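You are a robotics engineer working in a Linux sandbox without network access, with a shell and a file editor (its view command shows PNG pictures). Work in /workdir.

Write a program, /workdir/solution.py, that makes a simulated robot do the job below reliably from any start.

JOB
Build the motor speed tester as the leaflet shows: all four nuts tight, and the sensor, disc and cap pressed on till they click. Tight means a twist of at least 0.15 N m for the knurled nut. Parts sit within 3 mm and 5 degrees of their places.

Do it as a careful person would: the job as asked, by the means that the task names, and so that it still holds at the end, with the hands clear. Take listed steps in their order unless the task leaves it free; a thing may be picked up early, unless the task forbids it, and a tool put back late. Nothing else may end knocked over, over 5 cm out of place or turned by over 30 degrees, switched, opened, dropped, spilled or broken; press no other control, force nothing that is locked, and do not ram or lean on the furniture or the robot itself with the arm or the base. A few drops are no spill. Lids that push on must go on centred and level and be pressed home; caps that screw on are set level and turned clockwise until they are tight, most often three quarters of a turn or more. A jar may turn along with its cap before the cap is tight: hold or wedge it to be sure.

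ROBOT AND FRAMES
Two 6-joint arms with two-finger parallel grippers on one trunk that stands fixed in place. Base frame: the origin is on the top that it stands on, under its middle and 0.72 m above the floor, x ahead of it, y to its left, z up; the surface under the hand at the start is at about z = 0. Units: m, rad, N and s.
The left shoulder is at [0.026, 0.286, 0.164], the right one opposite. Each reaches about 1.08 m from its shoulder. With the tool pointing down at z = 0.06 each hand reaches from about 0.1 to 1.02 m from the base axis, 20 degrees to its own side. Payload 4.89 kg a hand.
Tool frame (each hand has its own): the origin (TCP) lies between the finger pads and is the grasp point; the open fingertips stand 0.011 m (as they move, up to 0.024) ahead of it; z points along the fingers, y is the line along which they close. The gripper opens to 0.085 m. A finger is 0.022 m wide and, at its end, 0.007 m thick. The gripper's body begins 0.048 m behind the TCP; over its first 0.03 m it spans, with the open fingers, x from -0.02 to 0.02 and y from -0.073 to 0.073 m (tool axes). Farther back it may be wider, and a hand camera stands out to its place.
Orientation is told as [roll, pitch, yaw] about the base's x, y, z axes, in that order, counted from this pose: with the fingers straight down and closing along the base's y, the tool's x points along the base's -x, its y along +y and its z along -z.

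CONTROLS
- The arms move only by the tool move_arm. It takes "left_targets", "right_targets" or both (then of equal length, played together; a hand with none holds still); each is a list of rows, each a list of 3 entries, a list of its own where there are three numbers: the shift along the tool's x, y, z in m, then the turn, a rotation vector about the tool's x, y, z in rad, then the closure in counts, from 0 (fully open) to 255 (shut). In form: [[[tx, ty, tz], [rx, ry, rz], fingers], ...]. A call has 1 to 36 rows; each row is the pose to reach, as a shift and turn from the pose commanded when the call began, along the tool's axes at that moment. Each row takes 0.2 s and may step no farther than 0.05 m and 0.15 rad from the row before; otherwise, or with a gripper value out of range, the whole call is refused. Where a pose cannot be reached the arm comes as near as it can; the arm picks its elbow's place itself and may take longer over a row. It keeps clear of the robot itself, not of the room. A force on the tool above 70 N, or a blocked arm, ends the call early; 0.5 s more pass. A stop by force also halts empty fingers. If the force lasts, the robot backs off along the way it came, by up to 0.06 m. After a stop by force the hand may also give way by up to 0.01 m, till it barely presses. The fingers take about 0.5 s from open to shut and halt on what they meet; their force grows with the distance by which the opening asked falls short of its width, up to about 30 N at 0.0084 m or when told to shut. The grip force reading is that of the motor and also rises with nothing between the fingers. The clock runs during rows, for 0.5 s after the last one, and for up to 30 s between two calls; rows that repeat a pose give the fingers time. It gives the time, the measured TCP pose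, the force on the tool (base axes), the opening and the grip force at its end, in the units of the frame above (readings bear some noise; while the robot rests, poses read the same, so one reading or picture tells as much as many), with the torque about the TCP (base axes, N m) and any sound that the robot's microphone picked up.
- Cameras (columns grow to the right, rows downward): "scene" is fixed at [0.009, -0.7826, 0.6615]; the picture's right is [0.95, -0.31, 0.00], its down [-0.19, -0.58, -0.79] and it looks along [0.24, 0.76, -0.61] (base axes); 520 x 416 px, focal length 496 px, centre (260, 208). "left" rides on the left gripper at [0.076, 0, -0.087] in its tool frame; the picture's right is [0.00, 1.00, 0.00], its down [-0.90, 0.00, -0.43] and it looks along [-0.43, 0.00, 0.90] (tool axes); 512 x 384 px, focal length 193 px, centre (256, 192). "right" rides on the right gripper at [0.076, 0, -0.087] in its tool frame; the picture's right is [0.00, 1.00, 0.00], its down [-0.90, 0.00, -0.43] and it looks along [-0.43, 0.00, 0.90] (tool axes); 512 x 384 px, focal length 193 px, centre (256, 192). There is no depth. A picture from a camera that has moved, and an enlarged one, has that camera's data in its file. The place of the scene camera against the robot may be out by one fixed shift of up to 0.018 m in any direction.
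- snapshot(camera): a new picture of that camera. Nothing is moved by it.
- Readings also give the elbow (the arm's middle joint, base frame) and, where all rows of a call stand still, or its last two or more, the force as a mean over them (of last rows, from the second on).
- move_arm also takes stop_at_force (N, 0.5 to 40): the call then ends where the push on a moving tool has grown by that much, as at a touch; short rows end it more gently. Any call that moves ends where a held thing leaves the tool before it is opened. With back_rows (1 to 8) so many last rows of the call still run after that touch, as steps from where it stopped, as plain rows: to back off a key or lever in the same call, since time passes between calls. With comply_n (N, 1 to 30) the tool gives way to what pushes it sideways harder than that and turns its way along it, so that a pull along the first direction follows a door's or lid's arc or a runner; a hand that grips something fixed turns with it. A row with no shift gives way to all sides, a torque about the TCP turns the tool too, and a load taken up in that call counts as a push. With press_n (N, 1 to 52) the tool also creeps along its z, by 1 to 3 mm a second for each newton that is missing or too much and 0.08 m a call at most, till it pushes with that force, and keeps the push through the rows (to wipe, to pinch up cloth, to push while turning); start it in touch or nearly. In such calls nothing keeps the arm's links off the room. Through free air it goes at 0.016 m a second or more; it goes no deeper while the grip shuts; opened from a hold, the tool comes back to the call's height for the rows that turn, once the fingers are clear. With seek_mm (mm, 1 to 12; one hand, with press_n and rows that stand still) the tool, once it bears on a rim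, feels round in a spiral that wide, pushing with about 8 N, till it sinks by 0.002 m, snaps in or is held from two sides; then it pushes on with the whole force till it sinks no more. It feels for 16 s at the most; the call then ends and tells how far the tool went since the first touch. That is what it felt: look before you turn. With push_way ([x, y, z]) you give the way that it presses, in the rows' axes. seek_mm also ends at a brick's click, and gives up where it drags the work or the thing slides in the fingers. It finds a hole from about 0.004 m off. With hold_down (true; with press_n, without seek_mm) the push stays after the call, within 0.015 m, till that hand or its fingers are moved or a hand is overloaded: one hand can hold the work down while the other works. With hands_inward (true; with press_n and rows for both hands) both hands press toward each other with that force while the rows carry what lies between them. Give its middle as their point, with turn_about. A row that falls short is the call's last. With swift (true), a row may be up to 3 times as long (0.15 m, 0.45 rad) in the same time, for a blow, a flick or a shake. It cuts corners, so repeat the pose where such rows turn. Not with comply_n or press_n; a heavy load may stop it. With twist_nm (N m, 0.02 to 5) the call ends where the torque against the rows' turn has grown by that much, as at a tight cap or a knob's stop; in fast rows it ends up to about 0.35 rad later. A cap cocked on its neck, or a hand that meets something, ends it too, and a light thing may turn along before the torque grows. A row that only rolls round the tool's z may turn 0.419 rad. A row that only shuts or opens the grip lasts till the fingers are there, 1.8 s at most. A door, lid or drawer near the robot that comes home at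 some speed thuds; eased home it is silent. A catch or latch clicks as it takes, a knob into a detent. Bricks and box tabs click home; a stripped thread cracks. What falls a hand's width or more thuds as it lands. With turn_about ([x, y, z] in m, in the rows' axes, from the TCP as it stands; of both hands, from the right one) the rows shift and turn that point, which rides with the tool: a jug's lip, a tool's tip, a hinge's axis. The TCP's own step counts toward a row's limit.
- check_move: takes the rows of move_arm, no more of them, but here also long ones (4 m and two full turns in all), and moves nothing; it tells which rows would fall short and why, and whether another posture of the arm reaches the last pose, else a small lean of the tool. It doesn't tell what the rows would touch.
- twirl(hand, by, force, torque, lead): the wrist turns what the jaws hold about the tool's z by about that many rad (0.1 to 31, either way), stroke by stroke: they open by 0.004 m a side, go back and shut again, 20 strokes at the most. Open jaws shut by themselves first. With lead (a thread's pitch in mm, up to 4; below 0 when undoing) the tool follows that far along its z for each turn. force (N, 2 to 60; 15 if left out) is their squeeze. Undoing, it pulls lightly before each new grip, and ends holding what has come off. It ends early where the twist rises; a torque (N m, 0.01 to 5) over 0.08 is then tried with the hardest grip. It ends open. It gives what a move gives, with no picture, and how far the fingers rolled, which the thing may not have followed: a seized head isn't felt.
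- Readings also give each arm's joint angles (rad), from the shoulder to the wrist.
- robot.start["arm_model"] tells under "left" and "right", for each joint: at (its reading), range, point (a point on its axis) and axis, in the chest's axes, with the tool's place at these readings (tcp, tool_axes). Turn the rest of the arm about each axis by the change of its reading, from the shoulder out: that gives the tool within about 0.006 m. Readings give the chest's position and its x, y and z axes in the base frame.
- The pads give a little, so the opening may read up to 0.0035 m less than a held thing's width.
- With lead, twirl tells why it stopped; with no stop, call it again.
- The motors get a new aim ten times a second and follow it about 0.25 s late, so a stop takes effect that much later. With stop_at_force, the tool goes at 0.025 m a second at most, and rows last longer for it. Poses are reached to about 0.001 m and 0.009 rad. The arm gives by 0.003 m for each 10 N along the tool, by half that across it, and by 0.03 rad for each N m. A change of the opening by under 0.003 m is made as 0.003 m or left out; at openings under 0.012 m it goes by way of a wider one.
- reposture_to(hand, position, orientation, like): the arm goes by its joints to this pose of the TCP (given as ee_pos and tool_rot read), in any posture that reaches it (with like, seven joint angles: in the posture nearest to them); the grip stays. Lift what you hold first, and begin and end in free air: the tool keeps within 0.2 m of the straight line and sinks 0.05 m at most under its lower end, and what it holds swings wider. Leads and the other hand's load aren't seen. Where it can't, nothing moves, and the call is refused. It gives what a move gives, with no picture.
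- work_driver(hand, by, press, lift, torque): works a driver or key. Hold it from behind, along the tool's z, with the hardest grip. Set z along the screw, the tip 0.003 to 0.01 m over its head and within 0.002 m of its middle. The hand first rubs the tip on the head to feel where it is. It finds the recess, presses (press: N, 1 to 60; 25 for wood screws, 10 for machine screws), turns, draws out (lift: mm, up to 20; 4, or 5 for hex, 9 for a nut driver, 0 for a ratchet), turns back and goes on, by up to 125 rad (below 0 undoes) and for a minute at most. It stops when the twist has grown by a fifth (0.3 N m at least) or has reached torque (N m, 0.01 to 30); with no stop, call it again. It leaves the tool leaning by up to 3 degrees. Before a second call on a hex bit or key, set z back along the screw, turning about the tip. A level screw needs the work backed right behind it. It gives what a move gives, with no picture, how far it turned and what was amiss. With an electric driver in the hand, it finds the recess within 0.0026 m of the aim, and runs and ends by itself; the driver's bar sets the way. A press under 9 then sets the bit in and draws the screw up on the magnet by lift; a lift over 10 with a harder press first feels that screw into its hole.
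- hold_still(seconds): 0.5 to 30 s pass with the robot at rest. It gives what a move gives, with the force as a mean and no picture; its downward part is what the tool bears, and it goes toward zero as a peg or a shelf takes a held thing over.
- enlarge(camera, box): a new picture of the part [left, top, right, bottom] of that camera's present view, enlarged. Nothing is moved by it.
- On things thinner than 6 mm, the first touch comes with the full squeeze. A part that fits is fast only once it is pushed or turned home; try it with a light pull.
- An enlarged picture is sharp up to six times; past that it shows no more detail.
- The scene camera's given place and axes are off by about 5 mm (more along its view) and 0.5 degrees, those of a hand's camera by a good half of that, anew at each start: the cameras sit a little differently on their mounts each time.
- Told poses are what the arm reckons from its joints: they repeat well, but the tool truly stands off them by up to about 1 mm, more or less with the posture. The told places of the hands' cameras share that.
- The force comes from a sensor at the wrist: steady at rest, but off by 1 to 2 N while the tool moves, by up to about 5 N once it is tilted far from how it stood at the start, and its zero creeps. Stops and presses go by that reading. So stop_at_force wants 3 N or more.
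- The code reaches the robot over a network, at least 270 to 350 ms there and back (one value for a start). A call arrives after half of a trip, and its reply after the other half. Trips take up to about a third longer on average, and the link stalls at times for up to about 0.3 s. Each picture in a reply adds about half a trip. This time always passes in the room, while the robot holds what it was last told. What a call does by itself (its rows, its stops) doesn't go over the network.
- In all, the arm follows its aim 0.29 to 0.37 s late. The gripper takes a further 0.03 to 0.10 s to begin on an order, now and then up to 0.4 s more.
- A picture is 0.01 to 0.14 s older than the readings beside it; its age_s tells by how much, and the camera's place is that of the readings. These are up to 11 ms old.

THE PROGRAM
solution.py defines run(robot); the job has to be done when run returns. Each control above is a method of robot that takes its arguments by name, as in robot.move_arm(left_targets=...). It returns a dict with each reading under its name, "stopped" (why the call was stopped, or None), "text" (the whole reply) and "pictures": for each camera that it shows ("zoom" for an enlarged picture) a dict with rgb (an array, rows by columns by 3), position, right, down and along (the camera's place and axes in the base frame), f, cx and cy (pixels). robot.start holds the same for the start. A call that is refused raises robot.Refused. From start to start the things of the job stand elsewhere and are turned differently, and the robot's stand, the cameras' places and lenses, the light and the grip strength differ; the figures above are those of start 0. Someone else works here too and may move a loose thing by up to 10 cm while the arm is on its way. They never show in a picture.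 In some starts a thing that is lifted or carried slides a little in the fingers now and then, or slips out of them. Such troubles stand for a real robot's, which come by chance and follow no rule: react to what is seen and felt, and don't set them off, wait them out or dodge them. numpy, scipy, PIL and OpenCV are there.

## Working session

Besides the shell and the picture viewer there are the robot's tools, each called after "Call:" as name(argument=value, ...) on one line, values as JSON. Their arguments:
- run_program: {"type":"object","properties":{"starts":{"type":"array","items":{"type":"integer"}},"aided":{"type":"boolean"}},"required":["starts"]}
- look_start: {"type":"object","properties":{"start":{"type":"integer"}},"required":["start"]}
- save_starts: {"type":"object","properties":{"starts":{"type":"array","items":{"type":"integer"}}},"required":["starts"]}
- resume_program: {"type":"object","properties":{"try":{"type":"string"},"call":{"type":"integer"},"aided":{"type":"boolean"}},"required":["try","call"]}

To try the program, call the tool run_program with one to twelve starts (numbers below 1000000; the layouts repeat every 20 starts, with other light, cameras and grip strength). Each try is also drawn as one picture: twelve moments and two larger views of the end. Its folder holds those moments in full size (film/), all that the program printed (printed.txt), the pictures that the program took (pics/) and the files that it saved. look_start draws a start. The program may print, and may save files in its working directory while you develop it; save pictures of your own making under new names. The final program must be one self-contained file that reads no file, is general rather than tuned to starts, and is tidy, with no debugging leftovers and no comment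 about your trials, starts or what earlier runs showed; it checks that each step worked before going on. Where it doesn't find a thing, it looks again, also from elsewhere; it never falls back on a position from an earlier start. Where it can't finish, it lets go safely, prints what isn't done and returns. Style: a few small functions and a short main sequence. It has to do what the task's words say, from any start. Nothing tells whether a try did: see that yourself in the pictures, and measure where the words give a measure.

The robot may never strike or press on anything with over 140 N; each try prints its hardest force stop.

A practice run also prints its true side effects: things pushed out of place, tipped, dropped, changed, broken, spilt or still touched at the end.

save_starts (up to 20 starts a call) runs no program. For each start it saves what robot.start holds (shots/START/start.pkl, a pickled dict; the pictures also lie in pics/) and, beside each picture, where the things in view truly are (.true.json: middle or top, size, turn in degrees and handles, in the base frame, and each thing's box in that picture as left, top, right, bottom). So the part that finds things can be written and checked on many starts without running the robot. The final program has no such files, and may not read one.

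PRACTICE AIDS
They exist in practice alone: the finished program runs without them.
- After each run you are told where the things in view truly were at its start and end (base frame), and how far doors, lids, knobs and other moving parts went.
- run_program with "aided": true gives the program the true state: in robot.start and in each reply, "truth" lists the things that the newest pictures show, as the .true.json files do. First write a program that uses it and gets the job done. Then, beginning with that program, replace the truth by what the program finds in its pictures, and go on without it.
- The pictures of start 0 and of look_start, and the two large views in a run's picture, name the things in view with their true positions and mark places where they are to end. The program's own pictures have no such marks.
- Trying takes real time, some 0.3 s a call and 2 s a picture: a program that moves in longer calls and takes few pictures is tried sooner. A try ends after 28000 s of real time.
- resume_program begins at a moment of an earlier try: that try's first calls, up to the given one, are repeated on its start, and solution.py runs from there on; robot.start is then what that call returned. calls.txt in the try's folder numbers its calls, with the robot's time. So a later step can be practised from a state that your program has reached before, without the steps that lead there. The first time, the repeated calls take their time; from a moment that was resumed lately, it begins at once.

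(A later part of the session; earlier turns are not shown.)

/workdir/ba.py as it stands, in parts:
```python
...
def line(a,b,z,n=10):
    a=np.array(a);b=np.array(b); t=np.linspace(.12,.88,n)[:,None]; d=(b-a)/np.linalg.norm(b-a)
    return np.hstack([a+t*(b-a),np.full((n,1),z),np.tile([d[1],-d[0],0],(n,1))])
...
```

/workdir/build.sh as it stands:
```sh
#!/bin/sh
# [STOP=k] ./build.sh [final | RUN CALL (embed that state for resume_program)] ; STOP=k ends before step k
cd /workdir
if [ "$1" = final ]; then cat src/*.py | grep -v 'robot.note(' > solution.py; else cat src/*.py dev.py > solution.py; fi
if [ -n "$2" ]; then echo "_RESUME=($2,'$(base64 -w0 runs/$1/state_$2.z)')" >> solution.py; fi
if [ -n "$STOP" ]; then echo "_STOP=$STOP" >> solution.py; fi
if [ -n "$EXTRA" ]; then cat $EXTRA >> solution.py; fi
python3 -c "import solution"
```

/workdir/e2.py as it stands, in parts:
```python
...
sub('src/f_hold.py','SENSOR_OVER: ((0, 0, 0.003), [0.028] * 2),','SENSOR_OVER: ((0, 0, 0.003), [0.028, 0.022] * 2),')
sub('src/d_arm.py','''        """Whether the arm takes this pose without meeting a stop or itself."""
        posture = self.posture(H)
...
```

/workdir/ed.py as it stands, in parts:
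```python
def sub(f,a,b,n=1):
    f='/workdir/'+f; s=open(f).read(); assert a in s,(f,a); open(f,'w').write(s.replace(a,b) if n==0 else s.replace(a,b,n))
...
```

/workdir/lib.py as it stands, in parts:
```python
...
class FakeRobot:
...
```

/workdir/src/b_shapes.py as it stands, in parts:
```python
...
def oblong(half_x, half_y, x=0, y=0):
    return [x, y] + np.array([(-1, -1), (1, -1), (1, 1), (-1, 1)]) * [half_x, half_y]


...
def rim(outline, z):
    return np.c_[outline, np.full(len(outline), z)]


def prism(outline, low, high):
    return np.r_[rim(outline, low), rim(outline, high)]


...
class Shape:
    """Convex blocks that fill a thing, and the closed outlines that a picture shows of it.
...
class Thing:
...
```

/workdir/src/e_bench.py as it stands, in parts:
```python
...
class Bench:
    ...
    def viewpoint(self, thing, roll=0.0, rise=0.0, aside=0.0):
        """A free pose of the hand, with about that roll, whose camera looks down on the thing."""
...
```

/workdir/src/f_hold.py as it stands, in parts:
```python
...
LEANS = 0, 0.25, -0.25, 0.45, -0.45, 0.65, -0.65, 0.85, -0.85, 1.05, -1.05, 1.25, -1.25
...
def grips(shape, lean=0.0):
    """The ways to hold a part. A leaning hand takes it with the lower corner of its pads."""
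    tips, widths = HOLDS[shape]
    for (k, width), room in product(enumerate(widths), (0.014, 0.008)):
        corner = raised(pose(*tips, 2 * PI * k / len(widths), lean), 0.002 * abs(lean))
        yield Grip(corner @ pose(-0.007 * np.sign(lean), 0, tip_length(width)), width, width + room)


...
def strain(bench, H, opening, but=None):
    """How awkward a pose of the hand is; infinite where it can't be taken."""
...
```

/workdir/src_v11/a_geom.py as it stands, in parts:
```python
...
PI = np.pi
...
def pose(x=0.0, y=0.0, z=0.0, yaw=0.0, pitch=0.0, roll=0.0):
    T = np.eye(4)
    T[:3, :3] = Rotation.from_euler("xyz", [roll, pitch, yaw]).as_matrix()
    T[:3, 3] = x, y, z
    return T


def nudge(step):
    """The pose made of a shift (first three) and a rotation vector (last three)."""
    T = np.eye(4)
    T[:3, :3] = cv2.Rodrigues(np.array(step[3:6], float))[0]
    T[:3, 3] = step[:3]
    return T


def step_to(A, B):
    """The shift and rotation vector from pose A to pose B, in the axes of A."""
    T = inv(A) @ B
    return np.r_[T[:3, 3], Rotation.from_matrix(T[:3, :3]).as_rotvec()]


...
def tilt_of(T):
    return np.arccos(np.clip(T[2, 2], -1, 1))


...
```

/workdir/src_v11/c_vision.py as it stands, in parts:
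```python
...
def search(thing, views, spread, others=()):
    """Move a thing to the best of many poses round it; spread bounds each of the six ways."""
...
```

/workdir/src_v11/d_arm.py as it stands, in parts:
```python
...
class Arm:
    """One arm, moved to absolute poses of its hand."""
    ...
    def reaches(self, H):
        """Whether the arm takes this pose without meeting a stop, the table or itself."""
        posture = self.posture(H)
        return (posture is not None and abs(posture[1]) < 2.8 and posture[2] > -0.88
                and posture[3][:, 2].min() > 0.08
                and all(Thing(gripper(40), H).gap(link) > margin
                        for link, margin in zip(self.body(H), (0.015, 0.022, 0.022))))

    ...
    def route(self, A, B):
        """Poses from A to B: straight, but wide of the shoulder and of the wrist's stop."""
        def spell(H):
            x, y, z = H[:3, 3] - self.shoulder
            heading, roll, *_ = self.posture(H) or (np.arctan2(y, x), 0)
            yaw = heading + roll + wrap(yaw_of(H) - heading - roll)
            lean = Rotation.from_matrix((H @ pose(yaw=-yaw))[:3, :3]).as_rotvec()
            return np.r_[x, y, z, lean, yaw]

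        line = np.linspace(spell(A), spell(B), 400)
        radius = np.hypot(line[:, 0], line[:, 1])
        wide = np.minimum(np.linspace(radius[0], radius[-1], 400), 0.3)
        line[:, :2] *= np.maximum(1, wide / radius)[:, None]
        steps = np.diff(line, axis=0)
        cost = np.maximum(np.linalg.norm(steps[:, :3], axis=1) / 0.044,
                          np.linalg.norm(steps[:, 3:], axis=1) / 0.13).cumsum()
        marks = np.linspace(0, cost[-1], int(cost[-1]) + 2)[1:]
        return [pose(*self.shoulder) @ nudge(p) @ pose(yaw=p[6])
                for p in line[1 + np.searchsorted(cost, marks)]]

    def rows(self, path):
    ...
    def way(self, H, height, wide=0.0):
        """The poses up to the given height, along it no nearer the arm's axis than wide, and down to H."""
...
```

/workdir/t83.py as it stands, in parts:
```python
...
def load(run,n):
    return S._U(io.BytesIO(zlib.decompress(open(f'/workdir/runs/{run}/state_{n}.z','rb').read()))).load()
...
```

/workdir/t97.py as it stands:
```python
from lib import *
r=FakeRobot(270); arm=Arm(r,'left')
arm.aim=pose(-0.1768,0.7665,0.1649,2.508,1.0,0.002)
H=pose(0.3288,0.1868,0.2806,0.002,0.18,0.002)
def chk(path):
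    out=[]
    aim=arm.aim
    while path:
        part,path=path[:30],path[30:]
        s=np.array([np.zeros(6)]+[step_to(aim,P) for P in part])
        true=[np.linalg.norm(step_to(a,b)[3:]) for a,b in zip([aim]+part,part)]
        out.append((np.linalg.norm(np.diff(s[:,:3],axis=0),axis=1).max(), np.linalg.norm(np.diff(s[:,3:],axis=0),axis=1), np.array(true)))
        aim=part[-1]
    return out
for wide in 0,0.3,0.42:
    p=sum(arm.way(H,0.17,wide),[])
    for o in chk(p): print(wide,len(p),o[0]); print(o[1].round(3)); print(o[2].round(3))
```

```bash
cd /workdir && cp -r src src_v12 && python3 - <<'E'
from ed import sub
sub('src/d_arm.py','''        steps = np.diff(line, axis=0)
''','''        steps = np.diff(line, axis=0, prepend=line[:1])
''')
sub('src/d_arm.py','''        return [pose(*self.shoulder) @ nudge(p) @ pose(yaw=p[6])
                for p in line[1 + np.searchsorted(cost, marks)]]
''','''        return [pose(*self.shoulder) @ nudge(p) @ pose(yaw=p[6])
                for p in np.transpose([np.interp(marks, cost, column) for column in line.T])]
''')
E
python3 t97.py; cat > t98.py <<'E'
from lib import *
rng=np.random.default_rng(0)
r=FakeRobot(270); arm=Arm(r,'left')
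def chk(path):
    out=[];aim=arm.aim
    while path:
        part,path=path[:30],path[30:]
        s=np.array([np.zeros(6)]+[step_to(aim,P) for P in part])
        true=[np.linalg.norm(step_to(a,b)[3:]) for a,b in zip([aim]+part,part)]
        out.append((np.linalg.norm(np.diff(s[:,:3],axis=0),axis=1).max(), np.linalg.norm(np.diff(s[:,3:],axis=0),axis=1).max(), max(true)))
        aim=part[-1]
    return np.max(out,axis=0)
def rnd():
    while True:
        H=pose(rng.uniform(-0.1,0.6),rng.uniform(-0.2,0.8),rng.uniform(0.05,0.3),rng.uniform(-PI,PI),rng.choice([0,0,0,0.2,0.4,0.6,-0.45,0.85,-0.85,1.05]))
        if arm.reaches(H): return H
R=[]
for k in range(600):
    arm.aim=rnd(); H=rnd()
    p=sum(arm.way(H,0.2,0),[])
    R.append(np.r_[chk(p),tilt_of(arm.aim),tilt_of(H),abs(step_to(p[-1],H)).max()])
R=np.array(R); print(R.max(0)); print((R[:,2]>0.15).mean(), (R[:,1]>0.15).mean(), ((R[:,1]>0.15)&(R[:,2]<0.15)).mean())
print(R[R[:,2]>0.148][:20])
E
python3 t98.py
```

```text
0 34 0.04377447584800869
[0.    0.    0.    0.127 0.127 0.127 0.127 0.127 0.127 0.127 0.127 0.126 0.09  0.06  0.045 0.036 0.031 0.028 0.026 0.026 0.026 0.028 0.032 0.038 0.048 0.066 0.102 0.13
 0.131 0.133]
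[0.    0.    0.    0.127 0.127 0.127 0.127 0.127 0.127 0.127 0.127 0.126 0.09  0.06  0.045 0.036 0.031 0.027 0.026 0.025 0.026 0.028 0.031 0.037 0.047 0.065 0.1   0.127
 0.127 0.127]
0 34 0.03611919218701108
[0.127 0.127 0.127 0.127]
[0.127 0.127 0.127 0.127]
0.3 34 0.04377447584800869
[0.    0.    0.    0.127 0.127 0.127 0.127 0.127 0.127 0.127 0.127 0.126 0.09  0.06  0.045 0.036 0.031 0.028 0.026 0.026 0.026 0.028 0.032 0.038 0.048 0.066 0.102 0.13
 0.131 0.133]
[0.    0.    0.    0.127 0.127 0.127 0.127 0.127 0.127 0.127 0.127 0.126 0.09  0.06  0.045 0.036 0.031 0.027 0.026 0.025 0.026 0.028 0.031 0.037 0.047 0.065 0.1   0.127
 0.127 0.127]
0.3 34 0.03611919218701108
[0.127 0.127 0.127 0.127]
[0.127 0.127 0.127 0.127]
0.42 37 0.04371923621765143
[0.    0.    0.    0.    0.127 0.127 0.127 0.127 0.127 0.127 0.127 0.127 0.095 0.063 0.046 0.037 0.031 0.028 0.026 0.026 0.026 0.028 0.031 0.037 0.047 0.063 0.096 0.129
 0.13  0.131]
[0.    0.    0.    0.    0.127 0.127 0.127 0.127 0.127 0.127 0.127 0.127 0.095 0.063 0.046 0.037 0.031 0.028 0.026 0.026 0.026 0.028 0.031 0.037 0.046 0.063 0.095 0.127
 0.127 0.127]
0.42 37 0.03907095226716523
[0.127 0.127 0.127 0.127 0.127 0.    0.   ]
[0.127 0.127 0.127 0.127 0.127 0.    0.   ]
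[0.044  6.2096 0.1436 1.05   1.05   0.    ]
0.0 0.22333333333333333 0.22333333333333333
[]
```

```bash
cd /workdir && grep -l "steps farther" runs/*/log.txt runs/*/printed.txt 2>/dev/null; grep -h "rows last" runs/0[23]*/log.txt | python3 -c "
import sys,re,numpy as np
R=[]
for l in sys.stdin:
    m=re.search(r'(\d+) rows last \[(.*?)\] \[(.*?)\]',l)
    if m:
        r=np.array(eval(m.group(3))); R.append((int(m.group(1)),np.linalg.norm(r),*r))
R=np.array(R); np.set_printoptions(precision=2,suppress=True)
print(len(R)); S=R[R[:,1]>2.3]; print(len(S)); print(S[np.argsort(-np.hypot(S[:,2],S[:,3]))][:15]); print(R[np.argsort(-R[:,1])][:10])
"
```

```text
runs/039_start270/log.txt
runs/039_start270/printed.txt
27712
332
[[30.    2.58  1.71  0.09 -1.93]
 [31.    2.67  1.62 -0.    2.13]
 [26.    2.36  1.56  0.12 -1.77]
 [31.    3.14  1.54  0.   -2.73]
 [27.    2.92 -1.48 -0.12  2.51]
 [27.    2.62 -1.48  0.    2.16]
 [27.    2.36  1.43  0.   -1.88]
 [27.    2.88 -1.38  0.04  2.53]
 [31.    3.03  1.33  0.01 -2.72]
 [24.    2.36 -1.33  0.    1.95]
 [31.    2.75 -1.26  0.39  2.41]
 [29.    3.14  1.3   0.01 -2.86]
 [25.    2.49 -1.17  0.46  2.15]
 [25.    2.69  1.21  0.31 -2.39]
 [23.    2.43 -1.19 -0.32  2.1 ]]
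[[26.    3.14  0.    0.    3.14]
 [26.    3.14  0.    0.   -3.14]
 [27.    3.14  0.62 -0.   -3.08]
 [27.    3.14  0.31 -0.   -3.13]
 [31.    3.14  0.78  0.    3.04]
 [31.    3.14  1.54  0.   -2.73]
 [26.    3.14 -0.    0.   -3.14]
 [26.    3.14 -0.    0.    3.14]
 [26.    3.14  0.   -0.   -3.14]
 [29.    3.14  0.7  -0.    3.06]]
```

```bash
cd /workdir && cat t83.py; grep -n "TRUNK" -A4 src/b_shapes.py; grep -n "TRUNK" -A4 src_v11/b_shapes.py; ls runs | grep -E "start(16|36|56|76|96|116|136|156|176|196|216|236|256|276)$"; ls shots/16/pics 2>/dev/null | head
```

```text
import sys,zlib,io,importlib.util,os,re,glob
sys.path.insert(0,'/workdir'); os.chdir('/tmp')
import solution as S, numpy as np
def load(run,n):
    return S._U(io.BytesIO(zlib.decompress(open(f'/workdir/runs/{run}/state_{n}.z','rb').read()))).load()
if __name__=='__main__':
    b=load('033_start247',238); a=b.arm; print(a.shoulder,b.middle)
    for H in S.pose(.6105,.2294,.2692,1.309),S.pose(.609,.2267,.2789,1.309,-.01),S.pose(.6114,.2293,.2328,1.309),S.pose(.6113,.2297,.173,1.309),S.pose(.54,.265,.029),S.pose(.54,.265,.149):
        p=a.posture(H); 
        wrist=S.moved(H,[0,0,.242])-a.shoulder; r=np.sqrt(np.hypot(*wrist[:2])**2-.134**2)-.1
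        print(np.hypot(r,wrist[2]).round(4),p and p[:3],a.reaches(H))
200:TRUNK = Shape("trunk", [prism(ring(45), 0, 65), prism(oblong(97, 29, -24), 65, 90),
201-                        np.r_[prism(oblong(80, 55, -30), 90, 140), rim(oblong(80, 55, -130), 600)]])
202-COLUMN = Shape("arm's foot", [prism(ring(76, sides=16), 0, 25), prism(ring(62, sides=16), 25, 235)])
203-HOUSING = Shape("arm's shoulder",
204-                [np.r_[prism(ring(66, sides=12), 0, 165), prism(ring(35, sides=12), 0, 205)]])
199:TRUNK = Shape("trunk", [np.r_[prism(oblong(80, 55, -30), 0, 140), rim(oblong(80, 55, -130), 600)]])
200-COLUMN = Shape("arm's foot", [prism(ring(76, sides=16), 0, 25), prism(ring(62, sides=16), 25, 235)])
201-HOUSING = Shape("arm's shoulder",
202-                [np.r_[prism(ring(66, sides=12), 0, 165), prism(ring(35, sides=12), 0, 205)]])
203-UPPER_ARM = Shape("upper arm", [prism(ring(52, sides=8), z, z + 100) for z in range(0, 400, 100)])
013_start56
026_start136
030_start196
031_start216
032_start236
036_start276
039_start276
000_left.json
000_left.png
000_left.true.json
000_right.json
000_right.png
000_right.true.json
000_scene.json
000_scene.png
000_scene.true.json
```

```bash
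cd /workdir && cat dat.py | head -30; cat t96.py
```

```text
import pickle,glob,numpy as np
def load(s):
    f=sorted(glob.glob(f'runs/01[13]_start{s}/data.pkl'))[-1]; return pickle.load(open(f,'rb'))
from lib import *
KN={v:k for k,v in SH.items()}
def f(t): return (KN[t.shape],round(np.degrees(yaw_of(t.pose))),round(float(t.score),2))
from multiprocessing import Pool
def job(run):
    r=run[5:]; out=[]
    try: L=open(run+'/log.txt').read()
    except: return out
    C=re.findall(r'## RECOG (\d+) nut \[.*?\] <(\w+) \[(.*?)\] yaw(\S+) tilt\S+ s(\S+)>',L)
    if not C: return out
    P=runpics(r); m=[x for x in runfits(r) if x['mount'].any()][-1]['mount']
    for n,k,p,y,s in C[:4]:
        n=int(n); t=Thing(SH[k],pose(*np.array(eval(p))/1000,np.radians(float(y))))
        if n-2 not in P or n not in P: continue
        fits=likeliest(variants(t),[runview(P[n-2],m),runview(P[n],m)],[])
        pr=[x for x in fits if x.shape is NUT_PROPPED]
        out.append((r,n,k,s,fits and f(fits[0]),pr and f(pr[0])))
    return out
with Pool(4) as p:
    for o in p.imap(job,sorted(glob.glob('runs/02[7-9]*')+glob.glob('runs/03[0-3]*'))):
        for x in o: print(*x,flush=True)
```

```bash
cd /workdir && ./build.sh && ls runs/032_start236/state_* | tr '\n' ' ' && grep -n "M grasp" runs/032_start236/log.txt | cut -c1-120 && cat > t99.py <<'E'
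from t83 import *
import glob
fs=sorted(int(re.search(r'state_(\d+)',f).group(1)) for f in glob.glob('/workdir/runs/032_start236/state_*.z'))
b=load('032_start236',fs[4]); a=b.arm
print(a.side,b.scenery[1].shape is S.TRUNK, b.loose)
new=S.TRUNK
old=S.Shape("trunk",[np.r_[S.prism(S.oblong(80,55,-30),0,140),S.rim(S.oblong(80,55,-130),600)]])
for part in [p for p in b.loose if np.hypot(*p.pose[:2,3])<0.2]:
    for name,sh in ('old',old),('new',new):
        S.TRUNK=sh; b.scenery[1]=S.Thing(sh,S.pose())
        out=[]
        for lean in S.LEANS[:7]:
            c=[S.strain(b,part.pose@g.pose,g.opening,part) for g in S.grips(part.shape,lean)]
            out.append((lean,int(np.isfinite(c).sum()),round(min(c),2)))
        try: v=S.step_to(S.pose(),b.viewpoint(part)).round(2)
        except S.Failed as e: v=e
        print(part,name,out,v)
E
python3 t99.py
```

```text
runs/032_start236/state_116.z runs/032_start236/state_136.z runs/032_start236/state_167.z runs/032_start236/state_207.z runs/032_start236/state_232.z runs/032_start236/state_257.z runs/032_start236/state_26.z runs/032_start236/state_277.z runs/032_start236/state_312.z runs/032_start236/state_334.z runs/032_start236/state_48.z runs/032_start236/state_68.z runs/032_start236/state_90.z 59:## M grasp [31] <post [337.0, 64.5, 8.0] yaw78.0 tilt0.0 s1.00> d [-0.3, 0.0, 0.0] [0.0, 0.0, 0.0]
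108:## M grasp [53] <post [294.2, 73.6, 8.0] yaw78.1 tilt0.0 s1.00> d [-0.2, -0.1, 0.0] [0.0, 0.0, 0.1]
151:## M grasp [73] <post [345.9, 107.7, 8.0] yaw77.8 tilt0.0 s1.00> d [-0.2, 0.2, 0.0] [0.0, 0.0, -0.2]
200:## M grasp [95] <post [302.6, 117.0, 8.0] yaw77.9 tilt0.0 s1.00> d [-0.1, 0.5, 0.0] [0.0, 0.0, -0.1]
256:## M grasp [121] <top plate [365.0, -99.8, 11.3] yaw-86.1 tilt0.6 s0.98> d [-0.1, 0.0, -0.0] [-0.0, 0.0, -0.0]
309:## M grasp [147] <nut [334.3, 195.8, 0.0] yaw0.0 tilt0.0 s1.00> d [0.1, -0.3, 0.0] [0.0, 0.0, 0.0]
365:## M grasp [172] <nut [104.0, -21.8, 0.0] yaw0.0 tilt0.0 s1.00> d [0.2, 0.1, 0.0] [0.0, 0.0, 0.0]
396:## M grasp [187] <nut [164.5, 10.9, 0.0] yaw120.3 tilt0.0 s0.96> d [0.1, -0.0, 0.0] [0.0, 0.0, 0.0]
452:## M grasp [212] <nut [84.5, -102.7, 0.0] yaw0.0 tilt0.0 s1.00> d [0.0, -0.3, 0.0] [0.0, 0.0, 0.0]
508:## M grasp [237] <nut [143.6, 76.1, 0.0] yaw0.0 tilt0.0 s1.00> d [-0.1, -0.0, 0.0] [0.0, 0.0, 0.0]
565:## M grasp [262] <motor [373.2, -402.4, 0.0] yaw120.3 tilt0.0 s1.00> d [0.4, 0.1, 0.0] [0.0, 0.0, -0.1]
608:## M grasp [282] <sensor [528.9, -329.7, 0.0] yaw111.5 tilt0.0 s1.00> d [-0.1, -0.3, 0.0] [0.0, 0.0, -0.1]
637:## M grasp [296] <sensor [464.0, -349.3, 0.0] yaw179.9 tilt0.0 s0.95> d [0.1, 0.2, 0.0] [0.0, 0.0, -0.3]
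684:## M grasp [317] <disc [272.4, -285.3, 0.0] yaw-167.5 tilt0.0 s0.89> d [0.6, -0.2, 0.0] [0.0, 0.0, 0.0]
732:## M grasp [339] <cap [156.8, -243.2, 0.0] yaw0.0 tilt0.0 s0.89> d [0.5, -0.6, 0.0] [0.0, 0.0, 0.0]
761:## M grasp [353] <cap [373.6, -259.3, 0.0] yaw-120.0 tilt0.0 s0.75> d [0.5, -0.8, 0.0] [0.0, 0.0, 0.0]
right True [Thing(shape=<solution.Shape object at 0x7f2da9896850>, pose=array([[ 0.21256529, -0.97714687,  0.        ,  0.32      ],
       [ 0.97714687,  0.21256529,  0.        ,  0.091     ],
       [ 0.        ,  0.        ,  1.        ,  0.        ],
       [ 0.        ,  0.        ,  0.        ,  1.        ]]), score=np.float32(0.6586703), pivot=array([[1., 0., 0., 0.],
       [0., 1., 0., 0.],
       [0., 0., 1., 0.],
       [0., 0., 0., 1.]])), Thing(shape=<solution.Shape object at 0x7f2da987e2c0>, pose=array([[-0.05961513, -0.99822144,  0.        ,  0.364     ],
       [ 0.99822144, -0.05961513,  0.        , -0.101     ],
       [ 0.        ,  0.        ,  1.        ,  0.012     ],
       [ 0.        ,  0.        ,  0.        ,  1.        ]]), score=np.float32(0.85730404), pivot=array([[1., 0., 0., 0.],
       [0., 1., 0., 0.],
       [0., 0., 1., 0.],
       [0., 0., 0., 1.]])), Thing(shape=<solution.Shape object at 0x7f2da987e3f0>, pose=array([[1.   , 0.   , 0.   , 0.334],
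       [0.   , 1.   , 0.   , 0.195],
       [0.   , 0.   , 1.   , 0.   ],
       [0.   , 0.   , 0.   , 1.   ]]), score=np.float32(0.87063324), pivot=array([[1., 0., 0., 0.],
       [0., 1., 0., 0.],
       [0., 0., 1., 0.],
       [0., 0., 0., 1.]])), Thing(shape=<solution.Shape object at 0x7f2da987e3f0>, pose=array([[ 1.   ,  0.   ,  0.   ,  0.102],
       [ 0.   ,  1.   ,  0.   , -0.021],
       [ 0.   ,  0.   ,  1.   ,  0.   ],
       [ 0.   ,  0.   ,  0.   ,  1.   ]]), score=np.float32(0.85736614), pivot=array([[1., 0., 0., 0.],
       [0., 1., 0., 0.],
       [0., 0., 1., 0.],
       [0., 0., 0., 1.]])), Thing(shape=<solution.Shape object at 0x7f2da987e3f0>, pose=array([[ 1.   ,  0.   ,  0.   ,  0.084],
       [ 0.   ,  1.   ,  0.   , -0.103],
       [ 0.   ,  0.   ,  1.   ,  0.   ],
       [ 0.   ,  0.   ,  0.   ,  1.   ]]), score=np.float32(0.7056243), pivot=array([[1., 0., 0., 0.],
       [0., 1., 0., 0.],
       [0., 0., 1., 0.],
       [0., 0., 0., 1.]])), Thing(shape=<solution.Shape object at 0x7f2da987e3f0>, pose=array([[1.   , 0.   , 0.   , 0.144],
       [0.   , 1.   , 0.   , 0.077],
       [0.   , 0.   , 1.   , 0.   ],
       [0.   , 0.   , 0.   , 1.   ]]), score=np.float32(0.59042567), pivot=array([[1., 0., 0., 0.],
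       [0., 1., 0., 0.],
       [0., 0., 1., 0.],
       [0., 0., 0., 1.]])), Thing(shape=<solution.Shape object at 0x7f2da98a0dd0>, pose=array([[-0.54064082, -0.84125353,  0.        ,  0.374     ],
       [ 0.84125353, -0.54064082,  0.        , -0.403     ],
       [ 0.        ,  0.        ,  1.        ,  0.        ],
       [ 0.        ,  0.        ,  0.        ,  1.        ]]), score=np.float32(0.5919847), pivot=array([[1., 0., 0., 0.],
       [0., 1., 0., 0.],
       [0., 0., 1., 0.],
       [0., 0., 0., 1.]])), Thing(shape=<solution.Shape object at 0x7f2da98bcd10>, pose=array([[-0.35460489, -0.93501624,  0.        ,  0.528     ],
       [ 0.93501624, -0.35460489,  0.        , -0.331     ],
       [ 0.        ,  0.        ,  1.        ,  0.        ],
       [ 0.        ,  0.        ,  0.        ,  1.        ]]), score=np.float32(0.5851816), pivot=array([[1., 0., 0., 0.],
       [0., 1., 0., 0.],
       [0., 0., 1., 0.],
       [0., 0., 0., 1.]])), Thing(shape=<solution.Shape object at 0x7f2da98bce20>, pose=array([[ 0.9961947 , -0.08715574,  0.        ,  0.274     ],
       [ 0.08715574,  0.9961947 ,  0.        , -0.285     ],
       [ 0.        ,  0.        ,  1.        ,  0.        ],
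       [ 0.        ,  0.        ,  0.        ,  1.        ]]), score=np.float32(0.5009937), pivot=array([[1., 0., 0., 0.],
       [0., 1., 0., 0.],
       [0., 0., 1., 0.],
       [0., 0., 0., 1.]])), Thing(shape=<solution.Shape object at 0x7f2da98ab050>, pose=array([[ 1.   ,  0.   ,  0.   ,  0.156],
       [ 0.   ,  1.   ,  0.   , -0.241],
       [ 0.   ,  0.   ,  1.   ,  0.   ],
       [ 0.   ,  0.   ,  0.   ,  1.   ]]), score=np.float32(0.82384896), pivot=array([[1., 0., 0., 0.],
       [0., 1., 0., 0.],
       [0., 0., 1., 0.],
       [0., 0., 0., 1.]]))]Traceback (most recent call last):
  File "/workdir/t99.py", line 15, in <module>
    try: v=S.step_to(S.pose(),b.viewpoint(part)).round(2)
                              ~~~~~~~~~~~^^^^^^
  File "/workdir/solution.py", line 942, in viewpoint
    if self.allows(H) and self.clearance(H) > 0.02:
                          ~~~~~~~~~~~~~~^^^
  File "/workdir/solution.py", line 886, in clearance
    return gap([self.fingers(H)] + self.load(H), self.things())
                ~~~~~~~~~~~~^^^
  File "/workdir/solution.py", line 883, in fingers
    return Thing(gripper(round(1000 * max(self.arm.opening, self.arm.read("opening")))), H)
                                                            ~~~~~~~~~~~~~^^^^^^^^^^^
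  File "/workdir/solution.py", line 687, in read
    return self.reply[f"{self.side}_{name}"]
           ~~~~~~~~~~^^^^^^^^^^^^^^^^^^^^^^^
TypeError: 'NoneType' object is not subscriptable
```

```bash
cd /workdir && cat > t99.py <<'E'
from t83 import *
import glob,pickle
b=load('032_start236',136); a=b.arm
a.reply=pickle.load(open('/workdir/shots/16/start.pkl','rb'))
new=S.TRUNK
old=S.Shape("trunk",[np.r_[S.prism(S.oblong(80,55,-30),0,140),S.rim(S.oblong(80,55,-130),600)]])
for part in [p for p in b.loose if np.hypot(*p.pose[:2,3])<0.2]:
    for name,sh in ('old',old),('new',new):
        S.TRUNK=sh; b.scenery[1]=S.Thing(sh,S.pose())
        out=[]
        for lean in S.LEANS[:7]:
            c=[S.strain(b,part.pose@g.pose,g.opening,part) for g in S.grips(part.shape,lean)]
            out.append((lean,int(np.isfinite(c).sum()),round(float(min(c)),2)))
        try: v=S.step_to(S.pose(),b.viewpoint(part)).round(2)
        except S.Failed as e: v=e
        print(part.shape.name,part.pose[:2,3],name,out,v)
E
python3 t99.py
```

```text
nut [ 0.102 -0.021] old [(0, 0, inf), (0.25, 0, inf), (-0.25, 2, 1.66), (0.45, 18, 1.14), (-0.45, 2, 1.65), (0.65, 2, 0.95), (-0.65, 0, inf)] [0.14 0.02 0.17 0.   0.   0.79]
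nut [ 0.102 -0.021] new [(0, 0, inf), (0.25, 0, inf), (-0.25, 0, inf), (0.45, 13, 2.05), (-0.45, 1, 5.6), (0.65, 0, inf), (-0.65, 0, inf)] [0.14 0.02 0.17 0.   0.   0.79]
nut [ 0.084 -0.103] old [(0, 16, 0.98), (0.25, 6, 0.85), (-0.25, 6, 0.7), (0.45, 4, 1.63), (-0.45, 0, inf), (0.65, 0, inf), (-0.65, 0, inf)] [ 0.13 -0.08  0.17  0.    0.    0.52]
nut [ 0.084 -0.103] new [(0, 16, 0.98), (0.25, 6, 0.96), (-0.25, 6, 0.7), (0.45, 4, 1.73), (-0.45, 0, inf), (0.65, 0, inf), (-0.65, 0, inf)] [ 0.13 -0.08  0.17  0.    0.    0.52]
nut [0.144 0.077] old [(0, 38, 0.4), (0.25, 44, 0.34), (-0.25, 32, 0.6), (0.45, 28, 0.33), (-0.45, 20, 1.07), (0.65, 18, 0.33), (-0.65, 8, 1.06)] [0.17 0.12 0.17 0.   0.   1.05]
nut [0.144 0.077] new [(0, 38, 0.45), (0.25, 44, 0.34), (-0.25, 30, 0.76), (0.45, 28, 0.33), (-0.45, 20, 1.11), (0.65, 18, 0.33), (-0.65, 8, 1.06)] [0.17 0.12 0.17 0.   0.   1.05]
```

```bash
cd /workdir && ./build.sh final && python3 unused.py; awk 'length>110' solution.py | wc -l; wc -l solution.py; grep -n "note(\|open(\|_RESUME\|truth" solution.py; cp solution.py final_040.py; sed -n 196,204p src/b_shapes.py; grep -n "PROPPED" -B2 -A2 src/b_shapes.py
```

```text
def run
0
1689 solution.py
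LEAFLET = Shape("leaflet",
                [np.r_[rim(oblong(97, 204, 97), 0), rim(oblong(21, 204, 173), 265)]],
                [np.array([(0, -210, 0), (0, 210, 0), (152, 210, 265), (152, -210, 265)])], spacing=10)
WALL = Shape("wall", [prism(oblong(100, 1000, 300), 0, 700)])  # seen from a leaflet's foot
TRUNK = Shape("trunk", [prism(ring(45), 0, 65), prism(oblong(97, 29, -24), 65, 90),
                        np.r_[prism(oblong(80, 55, -30), 90, 140), rim(oblong(80, 55, -130), 600)]])
COLUMN = Shape("arm's foot", [prism(ring(76, sides=16), 0, 25), prism(ring(62, sides=16), 25, 235)])
HOUSING = Shape("arm's shoulder",
                [np.r_[prism(ring(66, sides=12), 0, 165), prism(ring(35, sides=12), 0, 205)]])
180-NUT_LEANING = Fallen(NUT, 0, 49, 8.5, barrel(10.5, 3.7, 14) + [rim(ring(3.3, sides=16), 14)])
181-NUT_DOWN = Fallen(NUT, 0, 90, 8.5, barrel(10.8, 3.7, 14) + barrel(7.9, 0, 3.2))
182:NUT_PROPPED = Fallen(NUT_DOWN, 0, 125, 8.5, barrel(10.6, 4.5, 12.5) + [rim(ring(r), 0) for r in (8, 3.3)])
183-NUT_OVER = Fallen(NUT_DOWN, 0, 180, 0, [rim(ring(10.8), 5), rim(ring(3.3, sides=16), 0)],
184-                  [rim(ring(9.2), 2.5)], period=0)
```

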